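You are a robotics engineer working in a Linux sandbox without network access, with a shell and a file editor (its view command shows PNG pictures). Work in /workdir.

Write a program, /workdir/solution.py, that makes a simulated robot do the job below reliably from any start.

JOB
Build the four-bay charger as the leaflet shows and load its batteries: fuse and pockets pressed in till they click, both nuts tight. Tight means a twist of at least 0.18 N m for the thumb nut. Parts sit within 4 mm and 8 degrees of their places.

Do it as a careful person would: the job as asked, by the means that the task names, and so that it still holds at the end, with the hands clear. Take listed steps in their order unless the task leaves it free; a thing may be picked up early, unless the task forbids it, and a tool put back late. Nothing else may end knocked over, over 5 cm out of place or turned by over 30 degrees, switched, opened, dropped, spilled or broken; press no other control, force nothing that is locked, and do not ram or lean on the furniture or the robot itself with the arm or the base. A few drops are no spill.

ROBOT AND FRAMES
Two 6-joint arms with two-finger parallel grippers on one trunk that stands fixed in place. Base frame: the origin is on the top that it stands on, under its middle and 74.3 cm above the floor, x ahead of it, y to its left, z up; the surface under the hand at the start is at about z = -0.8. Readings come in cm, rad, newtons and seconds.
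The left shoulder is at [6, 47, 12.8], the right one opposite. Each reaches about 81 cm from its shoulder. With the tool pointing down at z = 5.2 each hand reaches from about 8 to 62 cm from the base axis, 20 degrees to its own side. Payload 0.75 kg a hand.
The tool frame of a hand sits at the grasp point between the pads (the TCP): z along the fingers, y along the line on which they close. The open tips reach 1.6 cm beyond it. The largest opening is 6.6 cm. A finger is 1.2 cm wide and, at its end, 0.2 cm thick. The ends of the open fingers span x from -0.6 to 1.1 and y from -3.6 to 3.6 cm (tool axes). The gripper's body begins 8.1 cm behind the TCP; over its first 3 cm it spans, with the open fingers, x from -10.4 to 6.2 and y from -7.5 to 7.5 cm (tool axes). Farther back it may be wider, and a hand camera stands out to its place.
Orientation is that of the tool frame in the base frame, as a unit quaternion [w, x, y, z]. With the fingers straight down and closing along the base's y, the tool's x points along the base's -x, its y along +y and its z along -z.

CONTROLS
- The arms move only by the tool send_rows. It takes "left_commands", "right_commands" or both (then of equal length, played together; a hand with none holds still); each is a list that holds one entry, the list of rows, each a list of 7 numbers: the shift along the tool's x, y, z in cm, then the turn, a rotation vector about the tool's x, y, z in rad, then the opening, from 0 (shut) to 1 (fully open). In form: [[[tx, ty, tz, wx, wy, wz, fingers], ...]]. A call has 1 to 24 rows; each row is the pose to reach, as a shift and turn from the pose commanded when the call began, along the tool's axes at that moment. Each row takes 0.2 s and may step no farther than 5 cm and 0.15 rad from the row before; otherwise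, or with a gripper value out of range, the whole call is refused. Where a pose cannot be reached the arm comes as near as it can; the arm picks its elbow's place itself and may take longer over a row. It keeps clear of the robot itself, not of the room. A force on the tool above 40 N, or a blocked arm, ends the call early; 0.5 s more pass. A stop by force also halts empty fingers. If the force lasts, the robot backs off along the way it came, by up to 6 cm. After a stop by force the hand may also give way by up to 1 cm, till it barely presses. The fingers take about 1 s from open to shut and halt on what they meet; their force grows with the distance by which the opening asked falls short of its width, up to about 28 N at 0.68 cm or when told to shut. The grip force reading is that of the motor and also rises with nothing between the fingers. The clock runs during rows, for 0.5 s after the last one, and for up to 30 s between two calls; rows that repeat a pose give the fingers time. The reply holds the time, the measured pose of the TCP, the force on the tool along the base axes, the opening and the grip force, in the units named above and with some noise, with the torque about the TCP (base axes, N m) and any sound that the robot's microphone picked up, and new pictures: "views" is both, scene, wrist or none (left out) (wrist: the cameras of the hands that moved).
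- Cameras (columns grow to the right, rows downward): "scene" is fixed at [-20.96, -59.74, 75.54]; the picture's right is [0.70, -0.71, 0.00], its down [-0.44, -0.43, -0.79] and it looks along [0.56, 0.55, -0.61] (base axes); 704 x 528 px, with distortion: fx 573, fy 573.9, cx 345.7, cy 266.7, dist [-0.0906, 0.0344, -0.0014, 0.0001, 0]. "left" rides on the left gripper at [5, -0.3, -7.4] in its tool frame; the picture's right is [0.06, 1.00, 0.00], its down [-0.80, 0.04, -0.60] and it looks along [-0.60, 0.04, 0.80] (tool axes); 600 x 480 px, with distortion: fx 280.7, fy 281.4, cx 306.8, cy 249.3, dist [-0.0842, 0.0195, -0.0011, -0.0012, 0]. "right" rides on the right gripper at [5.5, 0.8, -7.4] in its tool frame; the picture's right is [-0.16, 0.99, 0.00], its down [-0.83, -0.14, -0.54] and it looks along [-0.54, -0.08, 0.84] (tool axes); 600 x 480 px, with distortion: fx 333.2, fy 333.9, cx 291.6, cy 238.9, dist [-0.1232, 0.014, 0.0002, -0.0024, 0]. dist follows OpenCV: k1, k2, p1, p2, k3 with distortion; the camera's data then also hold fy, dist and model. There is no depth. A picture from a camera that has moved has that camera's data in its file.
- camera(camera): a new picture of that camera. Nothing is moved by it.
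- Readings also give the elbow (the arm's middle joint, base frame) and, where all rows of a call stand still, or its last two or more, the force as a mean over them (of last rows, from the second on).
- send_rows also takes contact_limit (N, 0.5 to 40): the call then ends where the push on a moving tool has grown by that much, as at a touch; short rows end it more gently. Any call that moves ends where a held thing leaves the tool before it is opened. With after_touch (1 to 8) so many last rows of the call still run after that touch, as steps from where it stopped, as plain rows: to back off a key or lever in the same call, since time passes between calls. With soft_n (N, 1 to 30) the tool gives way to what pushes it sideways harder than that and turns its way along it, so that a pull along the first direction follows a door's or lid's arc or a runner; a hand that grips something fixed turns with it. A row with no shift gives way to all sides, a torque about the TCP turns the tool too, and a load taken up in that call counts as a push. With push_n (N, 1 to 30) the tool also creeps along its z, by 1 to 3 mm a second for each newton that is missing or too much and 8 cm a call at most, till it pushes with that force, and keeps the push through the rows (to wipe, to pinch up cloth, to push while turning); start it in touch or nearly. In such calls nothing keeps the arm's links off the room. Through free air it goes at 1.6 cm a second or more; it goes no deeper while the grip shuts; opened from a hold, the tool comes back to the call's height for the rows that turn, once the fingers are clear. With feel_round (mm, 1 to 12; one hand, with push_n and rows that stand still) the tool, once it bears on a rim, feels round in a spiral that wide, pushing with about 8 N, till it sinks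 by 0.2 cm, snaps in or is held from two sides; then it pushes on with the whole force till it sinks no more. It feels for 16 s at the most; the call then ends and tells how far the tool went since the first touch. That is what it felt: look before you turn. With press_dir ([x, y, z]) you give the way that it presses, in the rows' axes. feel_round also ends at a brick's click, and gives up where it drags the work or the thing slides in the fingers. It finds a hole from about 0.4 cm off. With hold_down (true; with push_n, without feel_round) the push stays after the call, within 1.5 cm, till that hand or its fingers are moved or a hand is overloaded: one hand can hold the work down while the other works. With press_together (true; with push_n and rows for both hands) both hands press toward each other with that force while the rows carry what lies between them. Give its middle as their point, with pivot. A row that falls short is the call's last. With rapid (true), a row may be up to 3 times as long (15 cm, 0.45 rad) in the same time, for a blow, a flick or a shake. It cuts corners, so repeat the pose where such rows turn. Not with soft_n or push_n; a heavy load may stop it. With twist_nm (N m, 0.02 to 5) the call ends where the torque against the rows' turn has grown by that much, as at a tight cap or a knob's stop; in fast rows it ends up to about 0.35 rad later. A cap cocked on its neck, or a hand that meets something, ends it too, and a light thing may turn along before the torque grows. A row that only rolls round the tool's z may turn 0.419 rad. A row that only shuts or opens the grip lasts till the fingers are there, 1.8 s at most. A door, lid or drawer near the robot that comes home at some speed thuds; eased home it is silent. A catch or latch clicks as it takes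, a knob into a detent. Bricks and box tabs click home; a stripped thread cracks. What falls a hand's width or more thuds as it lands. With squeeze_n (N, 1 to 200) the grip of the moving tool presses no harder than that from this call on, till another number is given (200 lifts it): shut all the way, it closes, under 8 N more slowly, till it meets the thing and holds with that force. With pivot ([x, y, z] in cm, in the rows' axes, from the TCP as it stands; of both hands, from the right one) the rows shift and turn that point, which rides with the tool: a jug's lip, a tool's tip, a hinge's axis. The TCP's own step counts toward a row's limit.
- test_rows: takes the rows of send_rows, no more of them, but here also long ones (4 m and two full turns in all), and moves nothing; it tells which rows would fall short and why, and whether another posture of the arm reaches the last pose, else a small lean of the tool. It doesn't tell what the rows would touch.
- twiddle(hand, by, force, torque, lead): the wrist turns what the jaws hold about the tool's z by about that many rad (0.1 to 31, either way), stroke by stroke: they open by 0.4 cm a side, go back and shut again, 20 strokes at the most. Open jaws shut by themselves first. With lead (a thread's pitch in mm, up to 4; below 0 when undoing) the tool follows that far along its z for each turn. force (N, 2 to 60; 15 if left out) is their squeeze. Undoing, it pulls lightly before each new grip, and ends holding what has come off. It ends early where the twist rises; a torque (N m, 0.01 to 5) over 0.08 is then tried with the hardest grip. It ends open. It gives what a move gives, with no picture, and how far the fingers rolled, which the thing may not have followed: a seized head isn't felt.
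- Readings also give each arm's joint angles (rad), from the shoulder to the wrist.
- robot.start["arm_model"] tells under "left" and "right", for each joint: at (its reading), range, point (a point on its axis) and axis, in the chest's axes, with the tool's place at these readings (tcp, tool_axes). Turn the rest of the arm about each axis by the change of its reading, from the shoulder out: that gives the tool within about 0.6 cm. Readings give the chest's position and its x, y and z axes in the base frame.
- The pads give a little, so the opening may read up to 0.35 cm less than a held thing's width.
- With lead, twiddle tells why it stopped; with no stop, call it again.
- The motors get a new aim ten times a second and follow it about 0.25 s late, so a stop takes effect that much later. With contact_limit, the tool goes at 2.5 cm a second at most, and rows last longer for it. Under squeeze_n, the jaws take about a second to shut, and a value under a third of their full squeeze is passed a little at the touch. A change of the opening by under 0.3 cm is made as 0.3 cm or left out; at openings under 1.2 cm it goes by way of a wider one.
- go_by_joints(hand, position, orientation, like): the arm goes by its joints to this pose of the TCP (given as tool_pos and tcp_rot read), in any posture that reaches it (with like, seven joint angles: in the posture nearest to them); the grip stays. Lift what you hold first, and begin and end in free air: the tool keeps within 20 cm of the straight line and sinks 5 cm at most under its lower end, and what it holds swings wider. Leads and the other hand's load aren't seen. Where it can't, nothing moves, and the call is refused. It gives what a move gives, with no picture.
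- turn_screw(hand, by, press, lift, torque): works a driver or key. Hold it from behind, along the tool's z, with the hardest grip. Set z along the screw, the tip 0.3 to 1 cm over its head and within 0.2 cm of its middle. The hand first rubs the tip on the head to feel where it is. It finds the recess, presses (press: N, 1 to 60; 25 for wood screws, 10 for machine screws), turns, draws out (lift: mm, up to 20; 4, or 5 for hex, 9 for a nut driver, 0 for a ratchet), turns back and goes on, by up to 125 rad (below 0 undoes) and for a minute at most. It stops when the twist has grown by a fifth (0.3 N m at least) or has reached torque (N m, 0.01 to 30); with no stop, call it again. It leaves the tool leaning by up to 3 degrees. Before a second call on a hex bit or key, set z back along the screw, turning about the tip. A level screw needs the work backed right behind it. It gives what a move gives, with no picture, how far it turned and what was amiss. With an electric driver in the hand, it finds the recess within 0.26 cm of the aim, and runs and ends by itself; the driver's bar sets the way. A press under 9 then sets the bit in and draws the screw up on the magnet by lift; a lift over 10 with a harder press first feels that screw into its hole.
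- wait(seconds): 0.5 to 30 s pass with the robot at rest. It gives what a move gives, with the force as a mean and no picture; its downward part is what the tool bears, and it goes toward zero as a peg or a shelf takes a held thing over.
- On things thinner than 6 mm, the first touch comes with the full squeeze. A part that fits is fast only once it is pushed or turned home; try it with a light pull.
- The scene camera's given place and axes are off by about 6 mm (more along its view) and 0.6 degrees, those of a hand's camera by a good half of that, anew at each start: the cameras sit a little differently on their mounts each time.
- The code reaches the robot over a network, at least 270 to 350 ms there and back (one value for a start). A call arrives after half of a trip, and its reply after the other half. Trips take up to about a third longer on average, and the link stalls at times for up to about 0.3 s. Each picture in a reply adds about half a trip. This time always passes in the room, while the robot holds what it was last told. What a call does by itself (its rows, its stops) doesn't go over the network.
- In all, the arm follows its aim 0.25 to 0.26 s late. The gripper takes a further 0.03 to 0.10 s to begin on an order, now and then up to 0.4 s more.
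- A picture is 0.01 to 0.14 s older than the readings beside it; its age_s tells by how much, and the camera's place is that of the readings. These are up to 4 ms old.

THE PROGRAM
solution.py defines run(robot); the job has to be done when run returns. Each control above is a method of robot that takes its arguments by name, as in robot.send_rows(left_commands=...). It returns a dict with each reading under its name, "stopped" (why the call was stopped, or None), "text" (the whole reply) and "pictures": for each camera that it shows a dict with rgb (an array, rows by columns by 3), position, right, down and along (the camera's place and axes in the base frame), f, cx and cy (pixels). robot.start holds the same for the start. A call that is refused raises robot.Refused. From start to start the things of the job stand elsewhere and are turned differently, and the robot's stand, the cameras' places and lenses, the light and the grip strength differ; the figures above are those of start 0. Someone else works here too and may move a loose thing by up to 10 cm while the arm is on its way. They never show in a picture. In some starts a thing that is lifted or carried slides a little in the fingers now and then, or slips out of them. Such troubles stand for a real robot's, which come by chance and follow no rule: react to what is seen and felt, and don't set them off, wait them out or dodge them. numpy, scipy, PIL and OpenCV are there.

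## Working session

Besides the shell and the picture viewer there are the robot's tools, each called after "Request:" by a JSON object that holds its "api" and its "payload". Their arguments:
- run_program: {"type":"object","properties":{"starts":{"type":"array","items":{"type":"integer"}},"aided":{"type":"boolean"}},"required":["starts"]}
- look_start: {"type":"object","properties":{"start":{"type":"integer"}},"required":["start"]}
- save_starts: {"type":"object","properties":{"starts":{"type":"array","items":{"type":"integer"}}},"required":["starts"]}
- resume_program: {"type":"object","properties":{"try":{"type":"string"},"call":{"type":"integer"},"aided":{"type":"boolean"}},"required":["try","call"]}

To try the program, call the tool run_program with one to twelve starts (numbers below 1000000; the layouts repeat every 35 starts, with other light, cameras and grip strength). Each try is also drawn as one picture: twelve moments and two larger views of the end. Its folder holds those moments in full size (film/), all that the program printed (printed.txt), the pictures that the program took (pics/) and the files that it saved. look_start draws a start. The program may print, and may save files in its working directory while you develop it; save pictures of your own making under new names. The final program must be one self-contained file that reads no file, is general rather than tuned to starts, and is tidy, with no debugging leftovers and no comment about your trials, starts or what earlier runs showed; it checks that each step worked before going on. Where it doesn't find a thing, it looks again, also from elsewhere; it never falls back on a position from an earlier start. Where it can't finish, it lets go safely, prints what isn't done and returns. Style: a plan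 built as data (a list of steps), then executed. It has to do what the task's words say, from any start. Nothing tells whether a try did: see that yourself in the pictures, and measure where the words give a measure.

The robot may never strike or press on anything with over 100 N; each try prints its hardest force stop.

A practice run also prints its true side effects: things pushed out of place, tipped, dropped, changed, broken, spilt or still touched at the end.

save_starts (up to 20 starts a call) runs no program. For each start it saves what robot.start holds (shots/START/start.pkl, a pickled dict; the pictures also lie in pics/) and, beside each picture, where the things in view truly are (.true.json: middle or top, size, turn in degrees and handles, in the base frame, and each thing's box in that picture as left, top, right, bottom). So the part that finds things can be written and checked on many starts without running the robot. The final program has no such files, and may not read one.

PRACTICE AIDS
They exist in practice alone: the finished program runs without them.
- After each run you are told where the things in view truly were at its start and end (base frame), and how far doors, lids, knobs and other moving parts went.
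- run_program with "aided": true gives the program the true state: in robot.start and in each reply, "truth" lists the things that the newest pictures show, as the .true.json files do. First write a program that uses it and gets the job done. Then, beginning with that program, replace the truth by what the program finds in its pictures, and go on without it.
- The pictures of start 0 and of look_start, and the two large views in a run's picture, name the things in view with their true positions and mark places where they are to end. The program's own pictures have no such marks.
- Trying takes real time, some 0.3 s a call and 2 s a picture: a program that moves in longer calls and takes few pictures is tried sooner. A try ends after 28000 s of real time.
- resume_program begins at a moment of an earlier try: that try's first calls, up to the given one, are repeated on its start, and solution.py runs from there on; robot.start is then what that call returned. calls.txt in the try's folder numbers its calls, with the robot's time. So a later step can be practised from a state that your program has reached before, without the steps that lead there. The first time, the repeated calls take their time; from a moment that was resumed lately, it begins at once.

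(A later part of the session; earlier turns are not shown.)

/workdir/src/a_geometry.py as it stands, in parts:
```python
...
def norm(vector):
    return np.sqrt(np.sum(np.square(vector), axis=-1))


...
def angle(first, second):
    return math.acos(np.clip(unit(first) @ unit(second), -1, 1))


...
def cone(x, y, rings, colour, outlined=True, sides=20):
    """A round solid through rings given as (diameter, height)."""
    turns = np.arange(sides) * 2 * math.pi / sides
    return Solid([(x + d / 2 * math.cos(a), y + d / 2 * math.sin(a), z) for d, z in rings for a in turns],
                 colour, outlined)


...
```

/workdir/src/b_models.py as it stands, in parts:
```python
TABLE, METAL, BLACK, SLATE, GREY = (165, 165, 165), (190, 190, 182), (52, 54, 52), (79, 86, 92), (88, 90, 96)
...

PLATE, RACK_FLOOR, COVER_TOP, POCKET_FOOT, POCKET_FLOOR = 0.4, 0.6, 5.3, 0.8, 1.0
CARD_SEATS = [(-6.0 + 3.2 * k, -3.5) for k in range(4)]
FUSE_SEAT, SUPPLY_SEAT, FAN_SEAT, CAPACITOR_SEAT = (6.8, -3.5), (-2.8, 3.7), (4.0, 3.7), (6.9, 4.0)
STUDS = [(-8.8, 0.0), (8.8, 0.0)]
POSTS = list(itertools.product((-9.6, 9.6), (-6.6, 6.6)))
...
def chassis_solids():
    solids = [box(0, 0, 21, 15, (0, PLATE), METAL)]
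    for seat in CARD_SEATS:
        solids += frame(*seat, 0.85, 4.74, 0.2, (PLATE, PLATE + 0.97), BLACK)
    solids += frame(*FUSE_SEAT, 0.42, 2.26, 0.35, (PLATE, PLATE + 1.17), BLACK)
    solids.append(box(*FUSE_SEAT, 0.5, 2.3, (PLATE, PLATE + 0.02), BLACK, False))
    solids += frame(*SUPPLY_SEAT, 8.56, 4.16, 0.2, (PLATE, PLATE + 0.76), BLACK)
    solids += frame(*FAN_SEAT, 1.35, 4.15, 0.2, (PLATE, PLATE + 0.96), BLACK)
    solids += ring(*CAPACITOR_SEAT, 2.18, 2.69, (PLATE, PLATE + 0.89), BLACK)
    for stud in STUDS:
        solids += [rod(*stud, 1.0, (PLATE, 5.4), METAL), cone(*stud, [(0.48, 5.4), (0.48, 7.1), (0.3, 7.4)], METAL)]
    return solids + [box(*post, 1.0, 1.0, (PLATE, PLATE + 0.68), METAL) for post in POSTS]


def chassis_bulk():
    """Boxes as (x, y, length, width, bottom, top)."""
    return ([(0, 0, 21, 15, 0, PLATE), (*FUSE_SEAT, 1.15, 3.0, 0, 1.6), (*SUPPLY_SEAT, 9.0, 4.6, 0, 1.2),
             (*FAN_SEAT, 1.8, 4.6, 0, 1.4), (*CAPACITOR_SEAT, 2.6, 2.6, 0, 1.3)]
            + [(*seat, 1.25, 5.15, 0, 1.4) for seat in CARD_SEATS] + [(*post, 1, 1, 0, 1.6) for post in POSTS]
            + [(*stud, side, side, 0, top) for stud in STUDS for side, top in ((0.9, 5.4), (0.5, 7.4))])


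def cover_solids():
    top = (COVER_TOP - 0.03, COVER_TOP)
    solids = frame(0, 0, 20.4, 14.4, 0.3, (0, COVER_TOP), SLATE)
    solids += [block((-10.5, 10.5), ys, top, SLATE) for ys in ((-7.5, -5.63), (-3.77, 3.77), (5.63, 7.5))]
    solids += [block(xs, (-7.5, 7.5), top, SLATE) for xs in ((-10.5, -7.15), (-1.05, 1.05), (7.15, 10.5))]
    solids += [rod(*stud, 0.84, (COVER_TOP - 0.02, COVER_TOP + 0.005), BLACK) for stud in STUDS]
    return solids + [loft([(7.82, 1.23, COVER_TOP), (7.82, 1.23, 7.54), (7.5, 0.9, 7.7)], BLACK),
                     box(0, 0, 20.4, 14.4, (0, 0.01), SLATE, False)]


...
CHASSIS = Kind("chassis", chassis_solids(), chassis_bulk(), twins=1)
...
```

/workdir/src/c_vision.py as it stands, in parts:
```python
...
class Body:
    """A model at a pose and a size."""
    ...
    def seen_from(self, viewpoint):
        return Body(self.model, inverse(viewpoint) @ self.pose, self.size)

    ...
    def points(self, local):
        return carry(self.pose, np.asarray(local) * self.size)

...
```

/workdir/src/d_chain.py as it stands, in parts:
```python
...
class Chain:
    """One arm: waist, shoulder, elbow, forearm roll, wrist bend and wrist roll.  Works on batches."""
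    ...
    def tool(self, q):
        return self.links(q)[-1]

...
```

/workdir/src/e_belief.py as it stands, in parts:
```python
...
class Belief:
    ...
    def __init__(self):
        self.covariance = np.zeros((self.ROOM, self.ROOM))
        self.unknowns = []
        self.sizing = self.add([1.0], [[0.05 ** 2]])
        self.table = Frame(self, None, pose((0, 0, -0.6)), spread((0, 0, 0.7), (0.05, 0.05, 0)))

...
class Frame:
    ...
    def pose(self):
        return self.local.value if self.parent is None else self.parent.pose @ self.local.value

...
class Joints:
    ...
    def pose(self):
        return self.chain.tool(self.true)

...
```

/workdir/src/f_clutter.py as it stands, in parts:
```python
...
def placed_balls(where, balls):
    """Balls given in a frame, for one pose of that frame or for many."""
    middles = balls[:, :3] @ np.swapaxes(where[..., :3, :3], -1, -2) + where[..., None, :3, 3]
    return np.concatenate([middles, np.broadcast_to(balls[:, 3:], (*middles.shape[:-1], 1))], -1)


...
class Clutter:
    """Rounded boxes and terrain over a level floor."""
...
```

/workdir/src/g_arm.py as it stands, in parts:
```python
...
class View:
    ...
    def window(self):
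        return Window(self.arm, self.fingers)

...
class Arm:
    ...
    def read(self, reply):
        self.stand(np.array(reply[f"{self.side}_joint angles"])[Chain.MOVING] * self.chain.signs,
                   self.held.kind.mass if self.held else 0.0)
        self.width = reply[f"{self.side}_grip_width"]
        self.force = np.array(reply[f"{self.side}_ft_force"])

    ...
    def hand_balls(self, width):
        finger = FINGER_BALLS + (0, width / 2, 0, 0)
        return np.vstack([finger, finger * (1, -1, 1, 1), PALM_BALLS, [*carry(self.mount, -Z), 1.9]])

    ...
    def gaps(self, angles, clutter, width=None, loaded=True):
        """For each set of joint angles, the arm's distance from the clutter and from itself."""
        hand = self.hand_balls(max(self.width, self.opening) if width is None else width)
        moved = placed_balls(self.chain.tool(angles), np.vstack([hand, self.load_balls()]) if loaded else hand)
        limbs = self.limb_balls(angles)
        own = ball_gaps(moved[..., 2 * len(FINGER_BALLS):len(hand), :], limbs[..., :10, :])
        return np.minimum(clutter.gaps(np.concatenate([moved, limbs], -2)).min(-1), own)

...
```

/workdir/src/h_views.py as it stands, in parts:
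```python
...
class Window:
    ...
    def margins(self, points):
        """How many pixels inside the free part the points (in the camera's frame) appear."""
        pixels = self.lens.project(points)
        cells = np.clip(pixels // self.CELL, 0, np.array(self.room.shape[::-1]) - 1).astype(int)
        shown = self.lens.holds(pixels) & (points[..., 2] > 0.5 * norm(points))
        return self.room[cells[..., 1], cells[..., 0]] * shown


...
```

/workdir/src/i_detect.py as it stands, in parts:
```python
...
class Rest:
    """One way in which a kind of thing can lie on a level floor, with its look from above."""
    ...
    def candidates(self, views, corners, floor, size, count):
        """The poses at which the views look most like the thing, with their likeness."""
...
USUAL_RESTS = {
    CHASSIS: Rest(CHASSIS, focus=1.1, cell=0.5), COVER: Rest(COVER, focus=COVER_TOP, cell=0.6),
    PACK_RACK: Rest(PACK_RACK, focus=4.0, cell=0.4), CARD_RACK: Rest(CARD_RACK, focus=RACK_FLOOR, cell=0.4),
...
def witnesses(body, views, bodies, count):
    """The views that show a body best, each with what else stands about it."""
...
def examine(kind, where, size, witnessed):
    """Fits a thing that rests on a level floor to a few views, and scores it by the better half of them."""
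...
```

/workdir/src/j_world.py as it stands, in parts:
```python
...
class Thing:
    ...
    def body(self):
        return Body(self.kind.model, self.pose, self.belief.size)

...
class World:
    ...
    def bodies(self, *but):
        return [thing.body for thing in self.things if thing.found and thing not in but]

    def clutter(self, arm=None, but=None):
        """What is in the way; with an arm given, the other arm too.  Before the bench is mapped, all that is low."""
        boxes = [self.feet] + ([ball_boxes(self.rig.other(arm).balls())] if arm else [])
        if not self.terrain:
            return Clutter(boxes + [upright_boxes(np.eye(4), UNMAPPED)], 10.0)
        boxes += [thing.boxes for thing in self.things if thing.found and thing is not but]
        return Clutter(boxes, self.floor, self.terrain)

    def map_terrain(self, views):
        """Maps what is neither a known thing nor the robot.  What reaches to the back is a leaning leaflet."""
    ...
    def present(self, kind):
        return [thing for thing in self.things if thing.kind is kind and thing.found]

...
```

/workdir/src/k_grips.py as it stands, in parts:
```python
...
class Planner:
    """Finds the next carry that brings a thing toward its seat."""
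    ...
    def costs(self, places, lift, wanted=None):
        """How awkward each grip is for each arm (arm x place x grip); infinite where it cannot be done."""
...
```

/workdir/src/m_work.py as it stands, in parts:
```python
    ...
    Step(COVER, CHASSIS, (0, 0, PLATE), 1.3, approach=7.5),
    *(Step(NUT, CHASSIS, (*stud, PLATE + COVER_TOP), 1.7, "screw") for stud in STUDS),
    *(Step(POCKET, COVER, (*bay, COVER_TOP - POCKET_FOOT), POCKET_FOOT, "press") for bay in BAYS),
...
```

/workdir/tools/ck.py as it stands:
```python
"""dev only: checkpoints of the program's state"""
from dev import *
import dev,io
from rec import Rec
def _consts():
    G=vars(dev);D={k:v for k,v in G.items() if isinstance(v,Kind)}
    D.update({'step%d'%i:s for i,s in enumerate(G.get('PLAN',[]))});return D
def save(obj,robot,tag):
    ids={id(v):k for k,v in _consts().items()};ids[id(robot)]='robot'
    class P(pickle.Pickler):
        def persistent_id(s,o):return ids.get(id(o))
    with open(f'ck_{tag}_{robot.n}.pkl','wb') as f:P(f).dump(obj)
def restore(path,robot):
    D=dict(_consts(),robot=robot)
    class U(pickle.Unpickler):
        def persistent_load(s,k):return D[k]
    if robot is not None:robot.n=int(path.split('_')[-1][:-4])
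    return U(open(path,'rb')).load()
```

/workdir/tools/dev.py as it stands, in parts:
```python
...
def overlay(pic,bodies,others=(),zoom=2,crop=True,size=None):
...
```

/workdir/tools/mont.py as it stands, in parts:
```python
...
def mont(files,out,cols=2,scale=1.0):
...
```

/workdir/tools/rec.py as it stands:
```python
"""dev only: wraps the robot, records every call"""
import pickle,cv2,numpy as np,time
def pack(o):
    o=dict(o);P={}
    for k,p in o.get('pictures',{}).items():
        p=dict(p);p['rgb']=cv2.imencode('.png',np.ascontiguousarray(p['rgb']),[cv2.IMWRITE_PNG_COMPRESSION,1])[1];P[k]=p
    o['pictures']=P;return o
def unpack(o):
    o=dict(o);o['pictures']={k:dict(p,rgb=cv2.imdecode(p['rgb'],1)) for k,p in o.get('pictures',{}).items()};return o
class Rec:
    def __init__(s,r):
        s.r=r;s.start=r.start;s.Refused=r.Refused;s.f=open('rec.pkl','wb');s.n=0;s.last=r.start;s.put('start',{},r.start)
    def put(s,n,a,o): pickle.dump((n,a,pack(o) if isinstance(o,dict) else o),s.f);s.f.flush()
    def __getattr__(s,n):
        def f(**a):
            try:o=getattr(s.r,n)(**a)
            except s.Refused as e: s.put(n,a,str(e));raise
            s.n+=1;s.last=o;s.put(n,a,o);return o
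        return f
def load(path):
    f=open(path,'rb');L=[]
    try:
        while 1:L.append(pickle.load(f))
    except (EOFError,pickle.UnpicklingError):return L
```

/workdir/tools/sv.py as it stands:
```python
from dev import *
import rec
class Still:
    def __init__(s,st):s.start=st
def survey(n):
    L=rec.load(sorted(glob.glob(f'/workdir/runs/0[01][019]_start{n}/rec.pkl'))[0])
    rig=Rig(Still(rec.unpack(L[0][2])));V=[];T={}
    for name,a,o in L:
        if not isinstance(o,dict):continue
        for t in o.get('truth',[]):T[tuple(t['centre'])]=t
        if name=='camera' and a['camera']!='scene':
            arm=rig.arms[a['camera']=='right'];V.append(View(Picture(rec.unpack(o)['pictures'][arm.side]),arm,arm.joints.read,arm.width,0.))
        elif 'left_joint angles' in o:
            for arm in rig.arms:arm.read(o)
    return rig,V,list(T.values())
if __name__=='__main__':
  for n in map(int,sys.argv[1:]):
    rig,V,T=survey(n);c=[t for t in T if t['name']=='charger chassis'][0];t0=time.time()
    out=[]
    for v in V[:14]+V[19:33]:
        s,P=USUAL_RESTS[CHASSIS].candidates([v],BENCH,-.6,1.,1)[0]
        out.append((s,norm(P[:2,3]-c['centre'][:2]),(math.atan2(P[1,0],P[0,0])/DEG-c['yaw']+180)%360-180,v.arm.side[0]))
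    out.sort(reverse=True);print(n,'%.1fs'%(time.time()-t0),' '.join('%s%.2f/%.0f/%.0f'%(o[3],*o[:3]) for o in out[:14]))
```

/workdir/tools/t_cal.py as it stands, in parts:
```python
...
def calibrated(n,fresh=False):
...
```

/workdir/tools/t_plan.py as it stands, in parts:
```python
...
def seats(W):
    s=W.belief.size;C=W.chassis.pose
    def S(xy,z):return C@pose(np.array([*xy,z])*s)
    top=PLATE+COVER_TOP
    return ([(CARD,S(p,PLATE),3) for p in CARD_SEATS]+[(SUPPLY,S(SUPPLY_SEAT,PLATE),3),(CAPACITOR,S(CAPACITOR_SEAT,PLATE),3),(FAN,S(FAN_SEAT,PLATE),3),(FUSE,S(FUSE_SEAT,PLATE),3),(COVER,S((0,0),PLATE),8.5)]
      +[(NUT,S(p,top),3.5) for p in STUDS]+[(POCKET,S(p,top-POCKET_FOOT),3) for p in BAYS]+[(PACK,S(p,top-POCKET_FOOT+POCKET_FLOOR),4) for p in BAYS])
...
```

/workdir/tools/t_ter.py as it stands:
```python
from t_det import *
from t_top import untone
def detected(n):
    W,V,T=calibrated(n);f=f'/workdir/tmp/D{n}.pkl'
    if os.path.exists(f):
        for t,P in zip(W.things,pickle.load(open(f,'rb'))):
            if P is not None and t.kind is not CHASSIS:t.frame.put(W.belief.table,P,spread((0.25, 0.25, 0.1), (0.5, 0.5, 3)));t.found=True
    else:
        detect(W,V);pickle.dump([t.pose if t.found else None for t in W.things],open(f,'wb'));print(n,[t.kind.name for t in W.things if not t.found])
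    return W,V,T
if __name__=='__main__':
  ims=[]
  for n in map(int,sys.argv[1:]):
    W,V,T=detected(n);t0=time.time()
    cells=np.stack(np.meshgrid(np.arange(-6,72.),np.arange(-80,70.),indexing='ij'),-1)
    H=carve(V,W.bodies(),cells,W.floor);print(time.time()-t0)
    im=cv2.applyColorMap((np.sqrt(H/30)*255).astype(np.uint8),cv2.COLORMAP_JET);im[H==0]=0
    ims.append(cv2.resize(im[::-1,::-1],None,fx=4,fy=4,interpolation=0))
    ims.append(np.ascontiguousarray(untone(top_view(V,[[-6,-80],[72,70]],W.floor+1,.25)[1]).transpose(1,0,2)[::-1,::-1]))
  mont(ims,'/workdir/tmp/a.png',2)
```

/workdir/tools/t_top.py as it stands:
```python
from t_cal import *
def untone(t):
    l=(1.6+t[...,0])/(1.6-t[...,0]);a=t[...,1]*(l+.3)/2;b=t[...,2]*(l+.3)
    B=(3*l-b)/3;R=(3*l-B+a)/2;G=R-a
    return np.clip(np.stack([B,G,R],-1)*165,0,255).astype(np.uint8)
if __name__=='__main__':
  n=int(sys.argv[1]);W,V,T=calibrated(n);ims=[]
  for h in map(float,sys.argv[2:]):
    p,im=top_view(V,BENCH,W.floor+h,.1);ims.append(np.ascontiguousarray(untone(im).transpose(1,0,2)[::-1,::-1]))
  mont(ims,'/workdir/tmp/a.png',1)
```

```bash
cd /workdir/tools && cat > t_why.py <<'EOF'
from t_plan import *
n=int(sys.argv[1]);W,V,T=detected(n);W.map_terrain(V)
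for kind in eval(sys.argv[2]):
  for t in W.present(kind):
    P=Planner(W,t);print(kind.name,t.pose[:3,3],'floor',round(W.floor,2),'low',t.body.points(kind.model.corners)[:,2].min().round(2),'grips',len(P.grips.poses),'taking',np.isfinite(P.taking).sum(1))
    tools=t.pose@P.grips.poses;k=np.argmin(tools[:,2,2]);b=placed_balls(tools[k],W.rig.arms[0].hand_balls(P.grips.widths[k]+.9))
    print('  terrain',W.terrain.gaps(b).min().round(2),'boxes',Clutter([P.clutter.boxes]).gaps(b).min().round(2),'floor',(b[:,2]-b[:,3]-W.floor).min().round(2))
    for k2,S,lift in seats(W):
        if k2 is kind:print('  seat',np.isfinite(P.costs(S@np.array(kind.twins),lift)).sum((1,2)))
EOF
OMP_NUM_THREADS=1 python t_why.py 2 "[NUT,FUSE]"; OMP_NUM_THREADS=1 python t_why.py 7 "[NUT,FUSE,POCKET]"
```

```text
nut [ 41.01 -47.46  -0.48] floor -0.07 low -0.49 grips 192 taking [0 0]
  terrain 3.58 boxes 1.22 floor 0.02
  seat [560 280]
  seat [160 616]
nut [19.38 -7.85 -0.51] floor -0.07 low -0.53 grips 192 taking [0 0]
  terrain 19.78 boxes 2.42 floor -0.02
  seat [560 280]
  seat [164 620]
fuse [ 33.66 -18.73  -0.06] floor -0.07 low -0.46 grips 864 taking [0 0]
  terrain 14.26 boxes 1.84 floor -0.01
  seat [ 84 116]
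nut [ 42.6  -11.11  -0.98] floor -0.54 low -0.98 grips 192 taking [0 0]
  terrain 6.48 boxes 0.81 floor 0.01
  seat [680  40]
  seat [568 280]
nut [24.    0.47 -0.97] floor -0.54 low -0.98 grips 192 taking [0 0]
  terrain 18.96 boxes 1.66 floor 0.01
  seat [680  40]
  seat [568 280]
fuse [41.09  0.22 -0.49] floor -0.54 low -0.9 grips 864 taking [0 0]
  terrain 1.98 boxes 0.18 floor 0.02
  seat [120  86]
pocket [21.   30.95 -0.04] floor -0.54 low -1.15 grips 960 taking [30  0]
  terrain 1.21 boxes 1.66 floor 0.16
  seat [270  78]
  seat [254 114]
  seat [242 120]
  seat [218 146]
pocket [13.38 10.63 -0.03] floor -0.54 low -1.2 grips 960 taking [23 14]
  terrain 21.19 boxes 3.0 floor 0.12
  seat [270  78]
  seat [254 114]
  seat [242 120]
  seat [218 146]
pocket [ 6.21 17.56  0.09] floor -0.54 low -1.07 grips 960 taking [44  0]
  terrain 6.81 boxes 2.64 floor 0.31
  seat [270  78]
  seat [254 114]
  seat [242 120]
  seat [218 146]
pocket [14.28 23.81  0.03] floor -0.54 low -1.12 grips 960 taking [44  0]
  terrain 6.37 boxes 2.5 floor 0.19
  seat [270  78]
  seat [254 114]
  seat [242 120]
  seat [218 146]
```

```bash
cd /workdir/tools && cat t_det.py t_cal.py; python - <<'EOF'
from ck import *
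for p in glob.glob('/workdir/runs/011_start*/ck_*'):
    W=restore(p,None).world;print(p[-28:],round(W.floor,2),W.chassis.pose[2,3].round(2),np.array([t.body.points(t.kind.model.corners)[:,2].min()-W.floor for t in W.things if t.found]).round(1))
EOF
```

```text
from t_cal import *
NAMES={'cover':'charger cover','card':'circuit card','power supply':'power supply','fan':'cooling fan','capacitor':'capacitor','fuse':'fuse','nut':'thumb nut','pack':'training pack','pocket':'battery pocket','fuse holder':'fuse holder'}
def nearest(T,kind,P,size):
    m=carry(P,kind.model.middle*size);c=[t for t in T if t['name']==NAMES.get(kind.name)]
    if not c:return None,99
    t=min(c,key=lambda t:norm(m[:2]-t['centre'][:2]));return t,norm(m[:2]-t['centre'][:2])
def detect(W,V):
    F=[]
    for kinds in ([COVER,CARD_RACK,PACK_RACK],[PACK,CARD],[HOLDER,SUPPLY,FAN,CAPACITOR,FUSE,POCKET,NUT]):F+=W.search([USUAL_RESTS[k] for k in kinds],V,BENCH)
    return F
if __name__=='__main__':
  for n in map(int,sys.argv[1:]):
    W,V,T=calibrated(n);B=W.belief;t0=time.time();F=detect(W,V)
    s=''
    for kind in W.KIT:
        if kind is CHASSIS:continue
        G=sorted([f for f in F if f.kind is kind],key=lambda f:-f.score);s+=' |'+kind.name[:6]+('!!' if W.missing(kind) else '')
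        ch=[f for f in G if any(t.found and np.allclose(t.pose,f.pose) for t in W.things)];rest=[f for f in G if f not in ch and all(norm(f.pose[:2,3]-c.pose[:2,3])>1.5 for c in ch)]
        for f in ch:s+=' %d%s'%(100*f.score,'' if nearest(T,kind,f.pose,B.size)[1]<1.5 or kind in(POCKET,HOLDER,CARD_RACK,PACK_RACK) else '?(%d,%d)'%tuple(f.pose[:2,3]))
        if rest:s+=' [%d]'%(100*rest[0].score)
    print(n,'%.0fs'%(time.time()-t0),s)
from sv import *
def calibrated(n,fresh=False):
    rig,V,T=survey(n);W=World(rig);B=rig.belief;f=f'/workdir/tmp/B{n}.pkl'
    if os.path.exists(f) and not fresh:
        vals,C=pickle.load(open(f,'rb'));k=B.unknowns[len(vals)-1].index.stop;B.covariance[:k,:k]=C[:k,:k]
        for u,v in zip(B.unknowns,vals):u.value=v
        W.chassis.found=True;return W,V,T
    t0=time.time();W.spot_chassis(V[:14]+V[19:33]);t1=time.time();C0=B.covariance.copy()
    U=W.calibrate(V);n1=len(U);B.covariance=C0*.3;U=W.calibrate(V)
    c=[t for t in T if t['name']=='charger chassis'][0]
    print(n,'%.0f+%.0fs'%(t1-t0,time.time()-t1),n1,[sum(v.arm is a for v in U) for a in rig.arms],'size %.3f %.3f'%(B.size,sum(c['size'][:2])/36),W.chassis.pose[:3,3]-[*c['centre'][:2],c['foot_top_z'][0]],*[np.r_[a.joints.offset.value/DEG,between(a.mount,a.camera.local.value)[:3]].round(1) for a in rig.arms])
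    pickle.dump(([u.value for u in B.unknowns[:11]],B.covariance),open(f,'wb'));return W,V,T
if __name__=='__main__':
    for n in map(int,sys.argv[1:]):calibrated(n,True)
011_start18/ck_survey_92.pkl 0.29 0.19 [-0.2 -0.6  0.2  0.1  0.2  0.1 -0.4  0.  -0.  -0.1  0.  -0.5 -0.5 -0.7 -0.9 -0.4 -0.6 -0.5 -0.4 -0.4 -0.5 -0.6 -0.4]
011_start16/ck_survey_93.pkl -0.6 -0.55 [ 0.  -0.4 -0.1 -0.   0.   0.1 -0.5 -0.   0.1  0.1 -0.  -0.4 -0.4 -0.7 -0.5 -0.5 -0.7 -0.5 -0.3 -0.4 -0.4 -0.4 -0.3]
011_start13/ck_survey_90.pkl -0.37 -0.46 [-0.1 -0.7  0.   0.1  0.1  0.1 -0.5 -0.2 -0.2 -0.1 -0.2 -0.5 -0.5 -0.9 -0.6 -0.7 -0.8 -0.6 -0.3 -0.2 -0.6 -0.4 -0.3]
011_start12/ck_survey_85.pkl 0.27 0.3 [ 0.  -0.4  0.2  0.3  0.3 -0.4  0.   0.1  0.1  0.2 -0.3 -0.3 -0.4 -0.6 -0.6 -0.3 -0.4 -0.3 -0.4 -0.4 -0.2 -0.4]
```

```bash
cd /workdir/tools && python - <<'EOF'
from t_ter import *
for n in (2,7):
    W,V,T=detected(n);print(n,'floor',round(W.floor,2),'chassis z',W.chassis.pose[2,3].round(2),'size',round(W.belief.size,3))
    seen=set()
    for t in T:
        if t['name'] not in seen:seen.add(t['name']);print('  ',t['name'],t['size'],t['foot_top_z'],t['centre'])
    print('  ',[(t.kind.name,t.body.points(t.kind.model.corners)[:,2].min().round(2),t.body.points(t.kind.model.corners)[:,2].max().round(2)) for t in W.things if t.found and t is W.present(t.kind)[0]])
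EOF
```

```text
2 floor -0.07 chassis z -0.11 size 0.945
   charger chassis [19.8, 14.2, 7.0] [-0.2, 6.8] [31.0, -2.5, 3.3]
   power supply [7.9, 3.8, 3.2] [-0.2, 3.0] [28.4, 21.5, 1.4]
   circuit card [0.8, 4.3, 3.8] [0.4, 4.2] [46.3, 6.1, 2.3]
   cooling fan [1.1, 3.8, 3.8] [-0.2, 3.6] [48.2, -23.1, 1.7]
   capacitor [1.9, 1.9, 3.3] [-0.2, 3.1] [55.3, -30.3, 1.5]
   charger cover [19.8, 14.2, 7.3] [-0.2, 7.1] [44.5, 20.0, 3.5]
   training pack [5.6, 1.4, 7.0] [0.4, 7.4] [23.0, -38.0, 3.9]
   fuse [0.9, 2.7, 3.2] [-0.2, 0.7] [32.5, -18.0, 0.2]
   thumb nut [2.3, 2.3, 1.5] [-0.2, 1.3] [19.8, -7.8, 0.6]
   battery pocket [6.4, 2.2, 3.2] [-0.2, 2.0] [13.5, -22.3, 0.9]
   [('chassis', np.float64(-0.13), np.float64(6.9)), ('cover', np.float64(-0.27), np.float64(7.03)), ('pack', np.float64(-0.22), np.float64(6.79)), ('pack rack', np.float64(-0.47), np.float64(1.79)), ('card', np.float64(0.03), np.float64(3.85)), ('card rack', np.float64(-0.46), np.float64(1.11)), ('power supply', np.float64(-0.3), np.float64(2.94)), ('pocket', np.float64(-0.57), np.float64(1.73)), ('fan', np.float64(-0.71), np.float64(3.1)), ('capacitor', np.float64(-0.24), np.float64(3.1)), ('fuse', np.float64(-0.46), np.float64(0.37)), ('nut', np.float64(-0.49), np.float64(1.04)), ('fuse holder', np.float64(-0.43), np.float64(1.12))]
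7 floor -0.54 chassis z -0.57 size 0.942
   charger chassis [19.8, 14.1, 7.0] [-0.6, 6.3] [26.8, 13.8, 2.9]
   power supply [7.9, 3.8, 3.2] [-0.6, 2.6] [30.3, -6.0, 1.0]
   circuit card [0.8, 4.3, 3.8] [-0.1, 3.7] [40.1, 26.4, 1.8]
   cooling fan [1.1, 3.8, 3.8] [-0.6, 3.2] [48.0, -11.7, 1.3]
   capacitor [1.9, 1.9, 3.3] [-0.6, 2.7] [38.5, 5.9, 1.0]
   charger cover [19.8, 14.1, 7.2] [-0.6, 6.6] [34.9, 55.8, 3.0]
   training pack [5.6, 1.4, 7.0] [-0.1, 6.9] [27.1, -24.1, 3.4]
   fuse [0.8, 2.7, 3.2] [-0.6, 0.2] [40.3, 1.9, -0.2]
   thumb nut [2.3, 2.3, 1.5] [-0.6, 0.9] [41.8, -11.0, 0.1]
   [('chassis', np.float64(-0.58), np.float64(6.41)), ('cover', np.float64(-1.01), np.float64(6.27)), ('pack', np.float64(-0.48), np.float64(6.5)), ('pack rack', np.float64(-0.86), np.float64(1.31)), ('card', np.float64(-0.52), np.float64(3.27)), ('card rack', np.float64(-0.97), np.float64(0.63)), ('power supply', np.float64(-0.84), np.float64(2.38)), ('pocket', np.float64(-1.15), np.float64(1.03)), ('fan', np.float64(-1.0), np.float64(2.8)), ('capacitor', np.float64(-1.05), np.float64(2.28)), ('fuse', np.float64(-0.9), np.float64(-0.08)), ('nut', np.float64(-0.98), np.float64(0.54)), ('fuse holder', np.float64(-0.81), np.float64(0.75))]
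```

```bash
cd /workdir/tools && OMP_NUM_THREADS=1 python - <<'EOF'
from t_ter import *
from ck import restore
W,V,T=calibrated(2);s=W.belief.size
for kind in (NUT,CAPACITOR,SUPPLY):
    for sc,where in USUAL_RESTS[kind].candidates(V,BENCH,W.floor,s,2):
        wit=witnesses(Body(kind.model,where,s),V,W.bodies(),5)
        print(kind.name,round(sc,2),where[:3,3],[examine(kind,where,s,wit[:k]).pose[:3,3].round(2).tolist() for k in (1,2,3,5)],examine(kind,where,s,wit).score)
W=restore('/workdir/runs/011_start16/ck_survey_93.pkl',None).world
print(W.floor,W.belief.size)
for t in W.things:print(t.kind.name,t.pose[:3,3],round(angle(t.pose[:3,2],Z)/DEG,1),t.kind.model.low[2])
EOF
```

```text
nut 0.66 [19.51 -7.84 -0.07] [[19.52, -7.91, -0.1], [19.54, -7.81, -0.2], [19.44, -7.82, -0.29], [19.38, -7.85, -0.51]] 0.6364545280082315
nut 0.43 [ 40.86 -47.53  -0.07] [[40.92, -47.45, -0.09], [40.84, -47.65, -0.19], [41.03, -47.64, -0.29], [41.01, -47.46, -0.48]] 0.6495648157887303
capacitor 0.81 [ 21.87 -53.62  -0.07] [[21.87, -53.62, -0.07], [21.87, -53.62, -0.07], [22.16, -54.04, -0.08], [22.16, -54.04, -0.08]] 0.20955954618867997
capacitor 0.8 [ 21.64 -54.8   -0.07] [[21.99, -55.63, -0.07], [21.99, -55.63, -0.07], [21.7, -55.86, 0.08], [21.7, -55.86, 0.08]] 0.23372140768087302
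power supply 0.79 [28.01 21.35 -0.07] [[28.17, 21.45, -0.1], [27.99, 21.37, -0.21], [27.97, 21.47, -0.25], [28.02, 21.52, -0.29]] 0.6877356763374077
power supply 0.54 [25.18 56.5  -0.07] [[25.18, 56.5, -0.07], [25.18, 56.5, -0.07], [25.18, 56.5, -0.07], [25.18, 56.5, -0.07]] 0.05521480370281221
-0.5966647928201864 1.0399409016476244
chassis [31.43  1.36 -0.55] 0.1 0.0
cover [46.19 27.92 -0.94] 0.3 0.0
pack [ 50.7  -27.03  -0.66] 1.0 0.0
pack [ 45.94 -27.72  -0.57] 1.3 0.0
pack [ 36.51 -28.9   -0.53] 0.8 0.0
pack [ 41.03 -28.22  -0.44] 1.6 0.0
pack rack [ 43.49 -27.87  -0.99] 0.4 0.0
card [46.81 -8.09 -0.59] 0.4 0.0
card [46.58 -4.84 -0.49] 0.4 0.0
card [ 47.95 -14.15  -0.52] 1.0 0.0
card [ 47.61 -10.29  -0.58] 0.5 0.0
card rack [47.24 -8.46 -0.93] 0.4 0.0
power supply [ 13.6  -22.51  -0.94] 0.5 0.0
pocket [24.17 22.87 -0.1 ] 90.1 0.0
pocket [28.49 33.03  0.09] 90.4 0.0
pocket [10.86 26.36  0.18] 90.3 0.0
pocket [13.19  2.23 -0.12] 89.2 0.0
fan [ 30.3  -33.88  -1.12] 0.2 0.0
capacitor [ 12.02 -14.05  -0.86] 1.1 0.0
fuse [ 25.65 -17.64  -0.54] 89.1 0.0
nut [45.64  7.33 -1.02] 0.4 -0.005
nut [ 29.76 -29.2   -0.98] 1.1 -0.005
fuse holder [ 39.13 -20.37  -0.87] 1.0 0.0
```

```bash
cd /workdir/tools && OMP_NUM_THREADS=1 python - <<'EOF'
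from t_ter import *
W,V,T=detected(2);s=W.belief.size
L=rec.load('/workdir/runs/015_start16/rec.pkl');a=W.rig.arms[1]
for n,_,o in L[2:40:6]:
    if 'right_tool_pos' in o:print(a.chain.tool(np.array(o['right_joint angles'])[Chain.MOVING]*a.chain.signs)[:3,3]-o['right_tool_pos'])
ims=[]
vs=sorted([v for v in V if v.window.margins(W.chassis.body.seen_from(v.pose).middle)>60],key=lambda v:(v.pose[2,3]-W.floor)/norm(v.pose[:3,3]-W.chassis.pose[:3,3])+norm(v.pose[:3,3]-W.chassis.pose[:3,3])/60)[:2]
for v in vs:
    b=W.chassis.body.seen_from(v.pose);ims.append(overlay(v.picture,[b],v.fingers,size=750))
mont(ims,'/workdir/tmp/a.png',2)
EOF
```

```text
[-0.   -0.04 -0.05]
[-0.02  0.03 -0.04]
[-0.05  0.01 -0.02]
[0.04 0.06 0.1 ]
[ 0.04 -0.    0.01]
```

View /workdir/tmp/a.png

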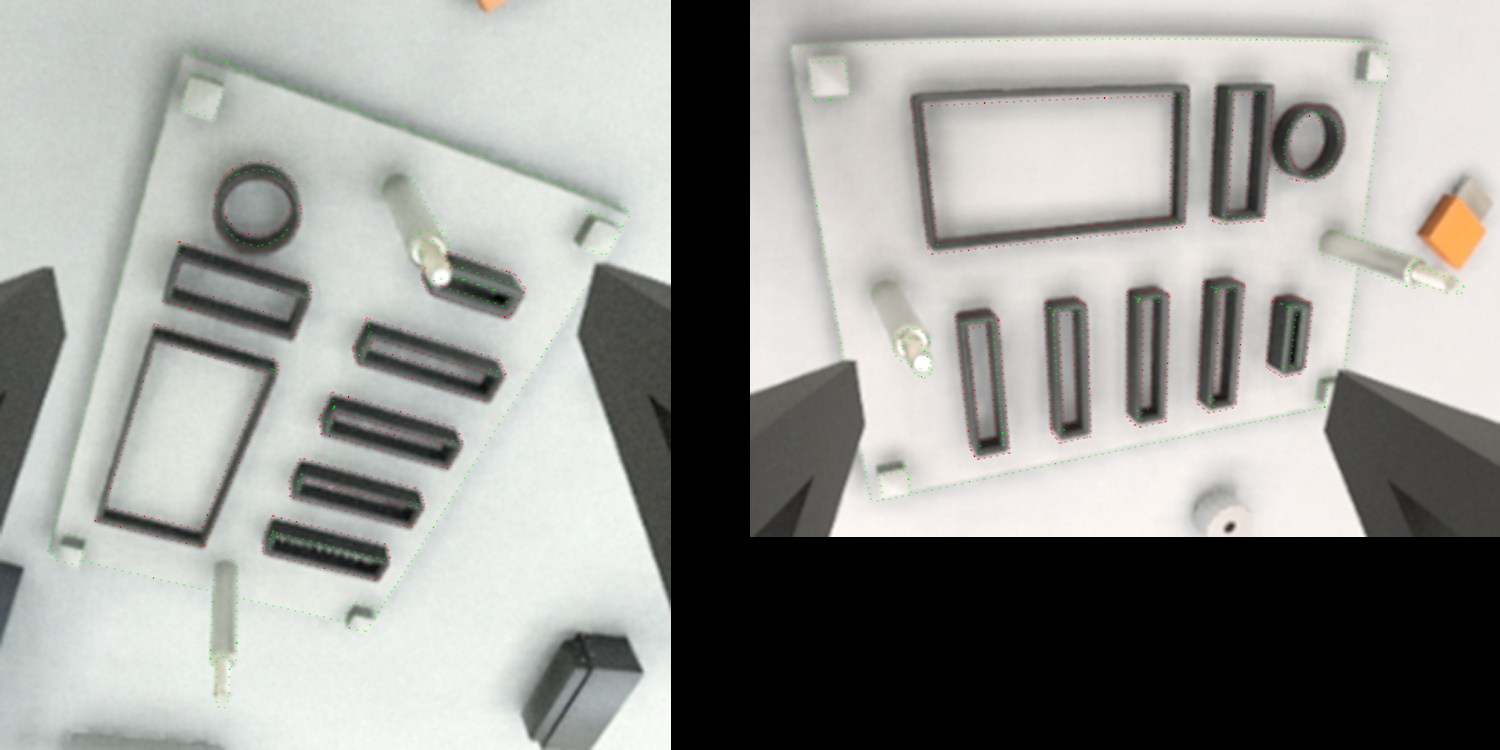

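```bash
cd /workdir && python - <<'EOF'
s=open('src/b_models.py').read()
s=s.replace("POCKET_FLOOR = 0.4, 0.6,","POCKET_FLOOR = 0.9, 0.6,")
s=s.replace("solids = [box(0, 0, 21, 15, (0, PLATE), METAL)]","solids = [box(0, 0, 21, 15, (0.5, PLATE), METAL), box(0, 0, 18, 12, (0, 0.5), METAL, False)]")
s=s.replace("rod(*stud, 1.0, (PLATE, 5.4), METAL), cone(*stud, [(0.48, 5.4), (0.48, 7.1), (0.3, 7.4)], METAL)","rod(*stud, 1.0, (PLATE, 5.9), METAL), rod(*stud, 0.48, (5.9, 7.4), METAL)")
a=s.index('    return ([(0, 0, 21, 15, 0, PLATE)');b=s.index('def cover_solids')
s=s[:a]+'''    return ([(0, 0, 21, 15, 0, PLATE), (*FUSE_SEAT, 1.15, 3.0, 0, 2.1), (*SUPPLY_SEAT, 9.0, 4.6, 0, 1.7),
             (*FAN_SEAT, 1.8, 4.6, 0, 1.9), (*CAPACITOR_SEAT, 2.6, 2.6, 0, 1.8)]
            + [(*seat, 1.25, 5.15, 0, 1.9) for seat in CARD_SEATS] + [(*post, 1, 1, 0, 2.1) for post in POSTS]
            + [(*stud, side, side, 0, top) for stud in STUDS for side, top in ((0.9, 5.9), (0.5, 7.4))])


'''+s[b:]
open('src/b_models.py','w').write(s)
s=open('src/i_detect.py').read()
s=s.replace("Rest(CHASSIS, focus=1.1","Rest(CHASSIS, focus=1.6")
open('src/i_detect.py','w').write(s)
s=open('src/e_belief.py').read()
s=s.replace("pose((0, 0, -0.6))","pose((0, 0, -1.0))")
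open('src/e_belief.py','w').write(s)
s=open('src/m_work.py').read()
s=s.replace('COVER_TOP), 1.7, "screw"','COVER_TOP), 1.2, "screw"')
open('src/m_work.py','w').write(s)
EOF
rm tmp/B*.pkl tmp/D*.pkl; cd tools; export OMP_NUM_THREADS=1; (python t_plan.py 0 1 2 3 4 5 > ../tmp/p1.txt 2>&1 &  python t_plan.py 7 8 9 10 11 > ../tmp/p2.txt 2>&1; wait); cat ../tmp/p1.txt ../tmp/p2.txt | sed -e 's/|card [lr][0-9]*>[0-9]*:[0-9] //g; s/|pack [lr][0-9]*>[0-9]*:[0-9] //g' | cut -c1-330
```

```text
0 1+2s 26 [16, 9] size 1.015 1.014 [ 0.09  0.21 -0.32] [-1.3  0.5 -0.8  3.9  0.2 -0.2  0.2 -0.1 -0.1] [-0.   0.  -1.4  0.2 -0.3 -2.3  0.2 -0.3 -0.5]
0 []
0 13s  |powe r0>0:6 l0>0:3 |capa l8>8:3 |fan l0>0:3 |fuse l1>0:23 l45>45:12 l52>38:6 |cove l0>0:3 |nut r22>23:7 l0>0:3 |nut r38>37:9 |pock l38>52:11 l52>38:6 |pock l38>52:11 l52>38:6 |pock l38>52:12 l52>38:6 |pock FAIL l0>0:3 l0>0:3 |pack l31>30:5
1 0+2s 28 [15, 13] size 1.049 1.053 [-0.48 -0.17 -0.08] [ 0.9 -0.4 -0.  -2.9  1.3  1.3  0.3  0.1  0.8] [-0.1 -0.7  0.7 -0.5  1.3 -2.   0.  -0.1 -0.3]
1 []
1 10s  |powe r15>15:4 |capa r0>0:3 |fan r7>8:3 |fuse r45>45:11 r53>38:6 |cove l0>0:3 |nut r23>23:5 |nut r22>23:4 |pock l38>52:11 l53>37:6 |pock l45>45:11 l60>30:6 |pock l30>60:12 l53>37:6 |pock l44>45:11 l60>30:6 |pack r0>0:3
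2 0+2s 26 [11, 14] size 0.945 0.944 [-0.25 -0.04 -0.36] [ 0.3  0.1 -1.1 -0.5  1.5 -0.5 -0.   0.   0.1] [ 1.2  0.5 -0.7 -3.   0.3 -3.6 -0.1 -0.4 -0.4]
2 []
2 10s  |powe l0>0:3 |capa r1>0:3 |fan r1>0:3 |fuse r1>0:25 r37>53:12 r45>45:6 |cove l8>7:4 |nut r8>8:4 |nut r2>0:3 |pock l44>45:11 l52>37:6 |pock l38>52:12 l52>37:6 |pock r45>45:11 r60>30:6 |pock r31>60:12 r52>38:6 |pack r1>0:3
3 0+2s 26 [14, 11] size 1.076 1.078 [ 0.43  0.04 -0.35] [-1.1  0.3 -0.8  3.  -0.8 -0.1 -0.3 -0.   0.6] [-0.5 -0.1 -1.4  0.8  0.3  0.5 -0.1 -0.3  0.1]
3 []
3 12s  |powe l7>8:4 |capa r1>0:3 |fan l0>0:3 |fuse r45>45:11 r53>38:6 |cove l0>0:3 |nut l1>0:3 |nut r1>0:3 |pock l37>53:12 l52>38:6 |pock l45>45:11 l60>30:6 |pock l44>45:11 l53>38:6 |pock l45>45:11 l60>30:6 l0>0:3 |pack r8>7:3
4 0+2s 26 [11, 16] size 0.986 0.989 [0.   0.2  0.01] [ 0.7 -0.3 -0.6 -1.   1.3  1.4  0.5  0.3 -0.1] [-1.  -0.   0.8  3.5 -0.7  0.4  0.3 -0.4  0.4]
4 ['card']
4 10s  |powe l1>0:3 |capa r7>7:4 |fan r0>0:3 |fuse r1>0:26 l37>52:14 l52>38:7 |cove l0>0:3 |nut r1>0:3 |nut r15>15:4 |pock l44>45:11 l52>37:6 |pock r7>8:26 r45>45:12 r52>38:6 |pock l45>45:11 l52>37:6 |pock l45>45:11 l52>37:6 |pack r15>15:4
5 0+2s 26 [11, 14] size 0.971 0.972 [-0.56 -0.32 -0.13] [ 1.3 -0.2  0.2 -4.7  1.   4.   0.3  0.   1. ] [ 0.1 -0.   0.4 -1.6  1.8  1.1  0.4 -0.1 -0.5]
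5 []
5 10s  |powe l0>0:3 |capa r7>7:3 |fan r1>0:3 |fuse r37>52:13 r45>45:6 |cove l0>0:4 |nut r15>15:4 |nut r1>0:3 |pock l37>53:11 l53>37:6 |pock l37>53:12 l53>37:6 |pock l37>52:12 l53>37:6 |pock l39>52:12 l53>37:7 |pack r0>0:3
7 1+2s 26 [16, 12] size 0.942 0.942 [ 0.77 -0.06 -0.43] [-0.4  0.4 -0.9  1.  -2.3 -2.4  0.3  0.1  0.4] [ 0.3  0.8 -0.8 -1.6 -1.8 -2.6 -0.3 -0.5  0. ]
7 []
7 9s  |powe l8>8:4 |capa l1>0:3 |fan r15>15:5 |fuse l1>0:25 r45>45:12 r52>37:6 |cove l0>0:3 |nut r0>0:6 l0>0:3 |nut l8>7:3 |pock l30>60:11 l52>38:6 |pock l31>60:12 l60>30:6 |pock l22>67:14 l52>38:6 |pock l46>45:12 l60>30:6 |pack r15>15:4
8 0+2s 25 [10, 14] size 0.953 0.958 [0.08 0.09 0.03] [ 1.7 -0.6  0.1 -4.4  0.5 -1.8  0.3  0.1 -0.3] [-0.6 -0.5 -0.7  2.7 -0.   1.4 -0.  -0.  -0.5]
8 []
8 9s  |powe l0>0:3 |capa r1>0:3 |fan r1>0:3 |fuse r1>0:25 r8>8:24 r37>53:13 r45>45:6 |cove l7>7:4 |nut r8>7:3 |nut r1>0:3 |pock l37>52:12 l52>37:6 |pock r52>38:13 r60>30:6 |pock l38>52:11 l52>37:6 |pock l38>53:12 l52>37:6 |pack r0>0:3
9 0+2s 22 [11, 14] size 0.948 0.953 [-0.07 -0.02  0.05] [ 0.7 -1.3  0.2 -2.6 -0.5  0.4  0.   0.3 -0.8] [-0.7 -0.8  0.   2.1  0.5  1.3 -0.2 -0.2  0.3]
9 ['nut']
9 12s  |powe r1>0:3 |capa r1>0:3 |fan r8>8:3 |fuse r6>7:25 l0>0:25 l0>0:25 l0>0:24 |cove l1>0:3 |nut r1>0:3 |pock l38>53:12 l52>37:6 |pock l38>53:13 r52>38:7 |pock l44>45:11 l52>37:6 |pock l44>45:12 l52>37:6 |pack r1>0:3
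10 0+2s 26 [11, 15] size 1.050 1.050 [ 0.01 -0.23 -0.34] [-0.7  0.7 -1.7  1.4 -0.2 -0.9  0.1  0.2 -0.7] [ 1.1  0.7 -1.2 -3.9  0.6  0.2  0.2 -0.6  0.3]
10 []
10 10s  |powe r7>8:3 |capa r1>0:3 |fan l7>7:4 |fuse r38>52:12 r45>45:6 |cove l0>0:3 |nut r0>0:6 l0>0:3 |nut r0>0:3 |pock l38>53:11 l52>37:6 |pock l44>45:11 l52>37:6 |pock l45>45:11 l52>37:6 |pock l23>68:13 l52>37:6 |pack r1>0:3
11 0+3s 29 [14, 14] size 0.943 0.947 [-0.1   0.02 -0.  ] [ 0.7 -0.4 -0.4 -2.2 -0.3 -1.4  0.1  0.  -0.1] [-0.5 -0.3  0.9  1.5  0.3  0.2  0.1  0.2 -0.5]
11 []
11 13s  |powe l0>0:3 |capa r7>8:4 |fan l7>8:4 |fuse r1>0:24 r45>45:13 r52>38:6 |cove l0>0:3 |nut l0>0:3 |nut r1>0:3 |pock l38>53:12 l45>45:6 |pock l44>45:11 l60>30:6 |pock l44>45:11 l52>38:6 |pock r44>45:12 r60>30:6 |pack r1>0:3
```

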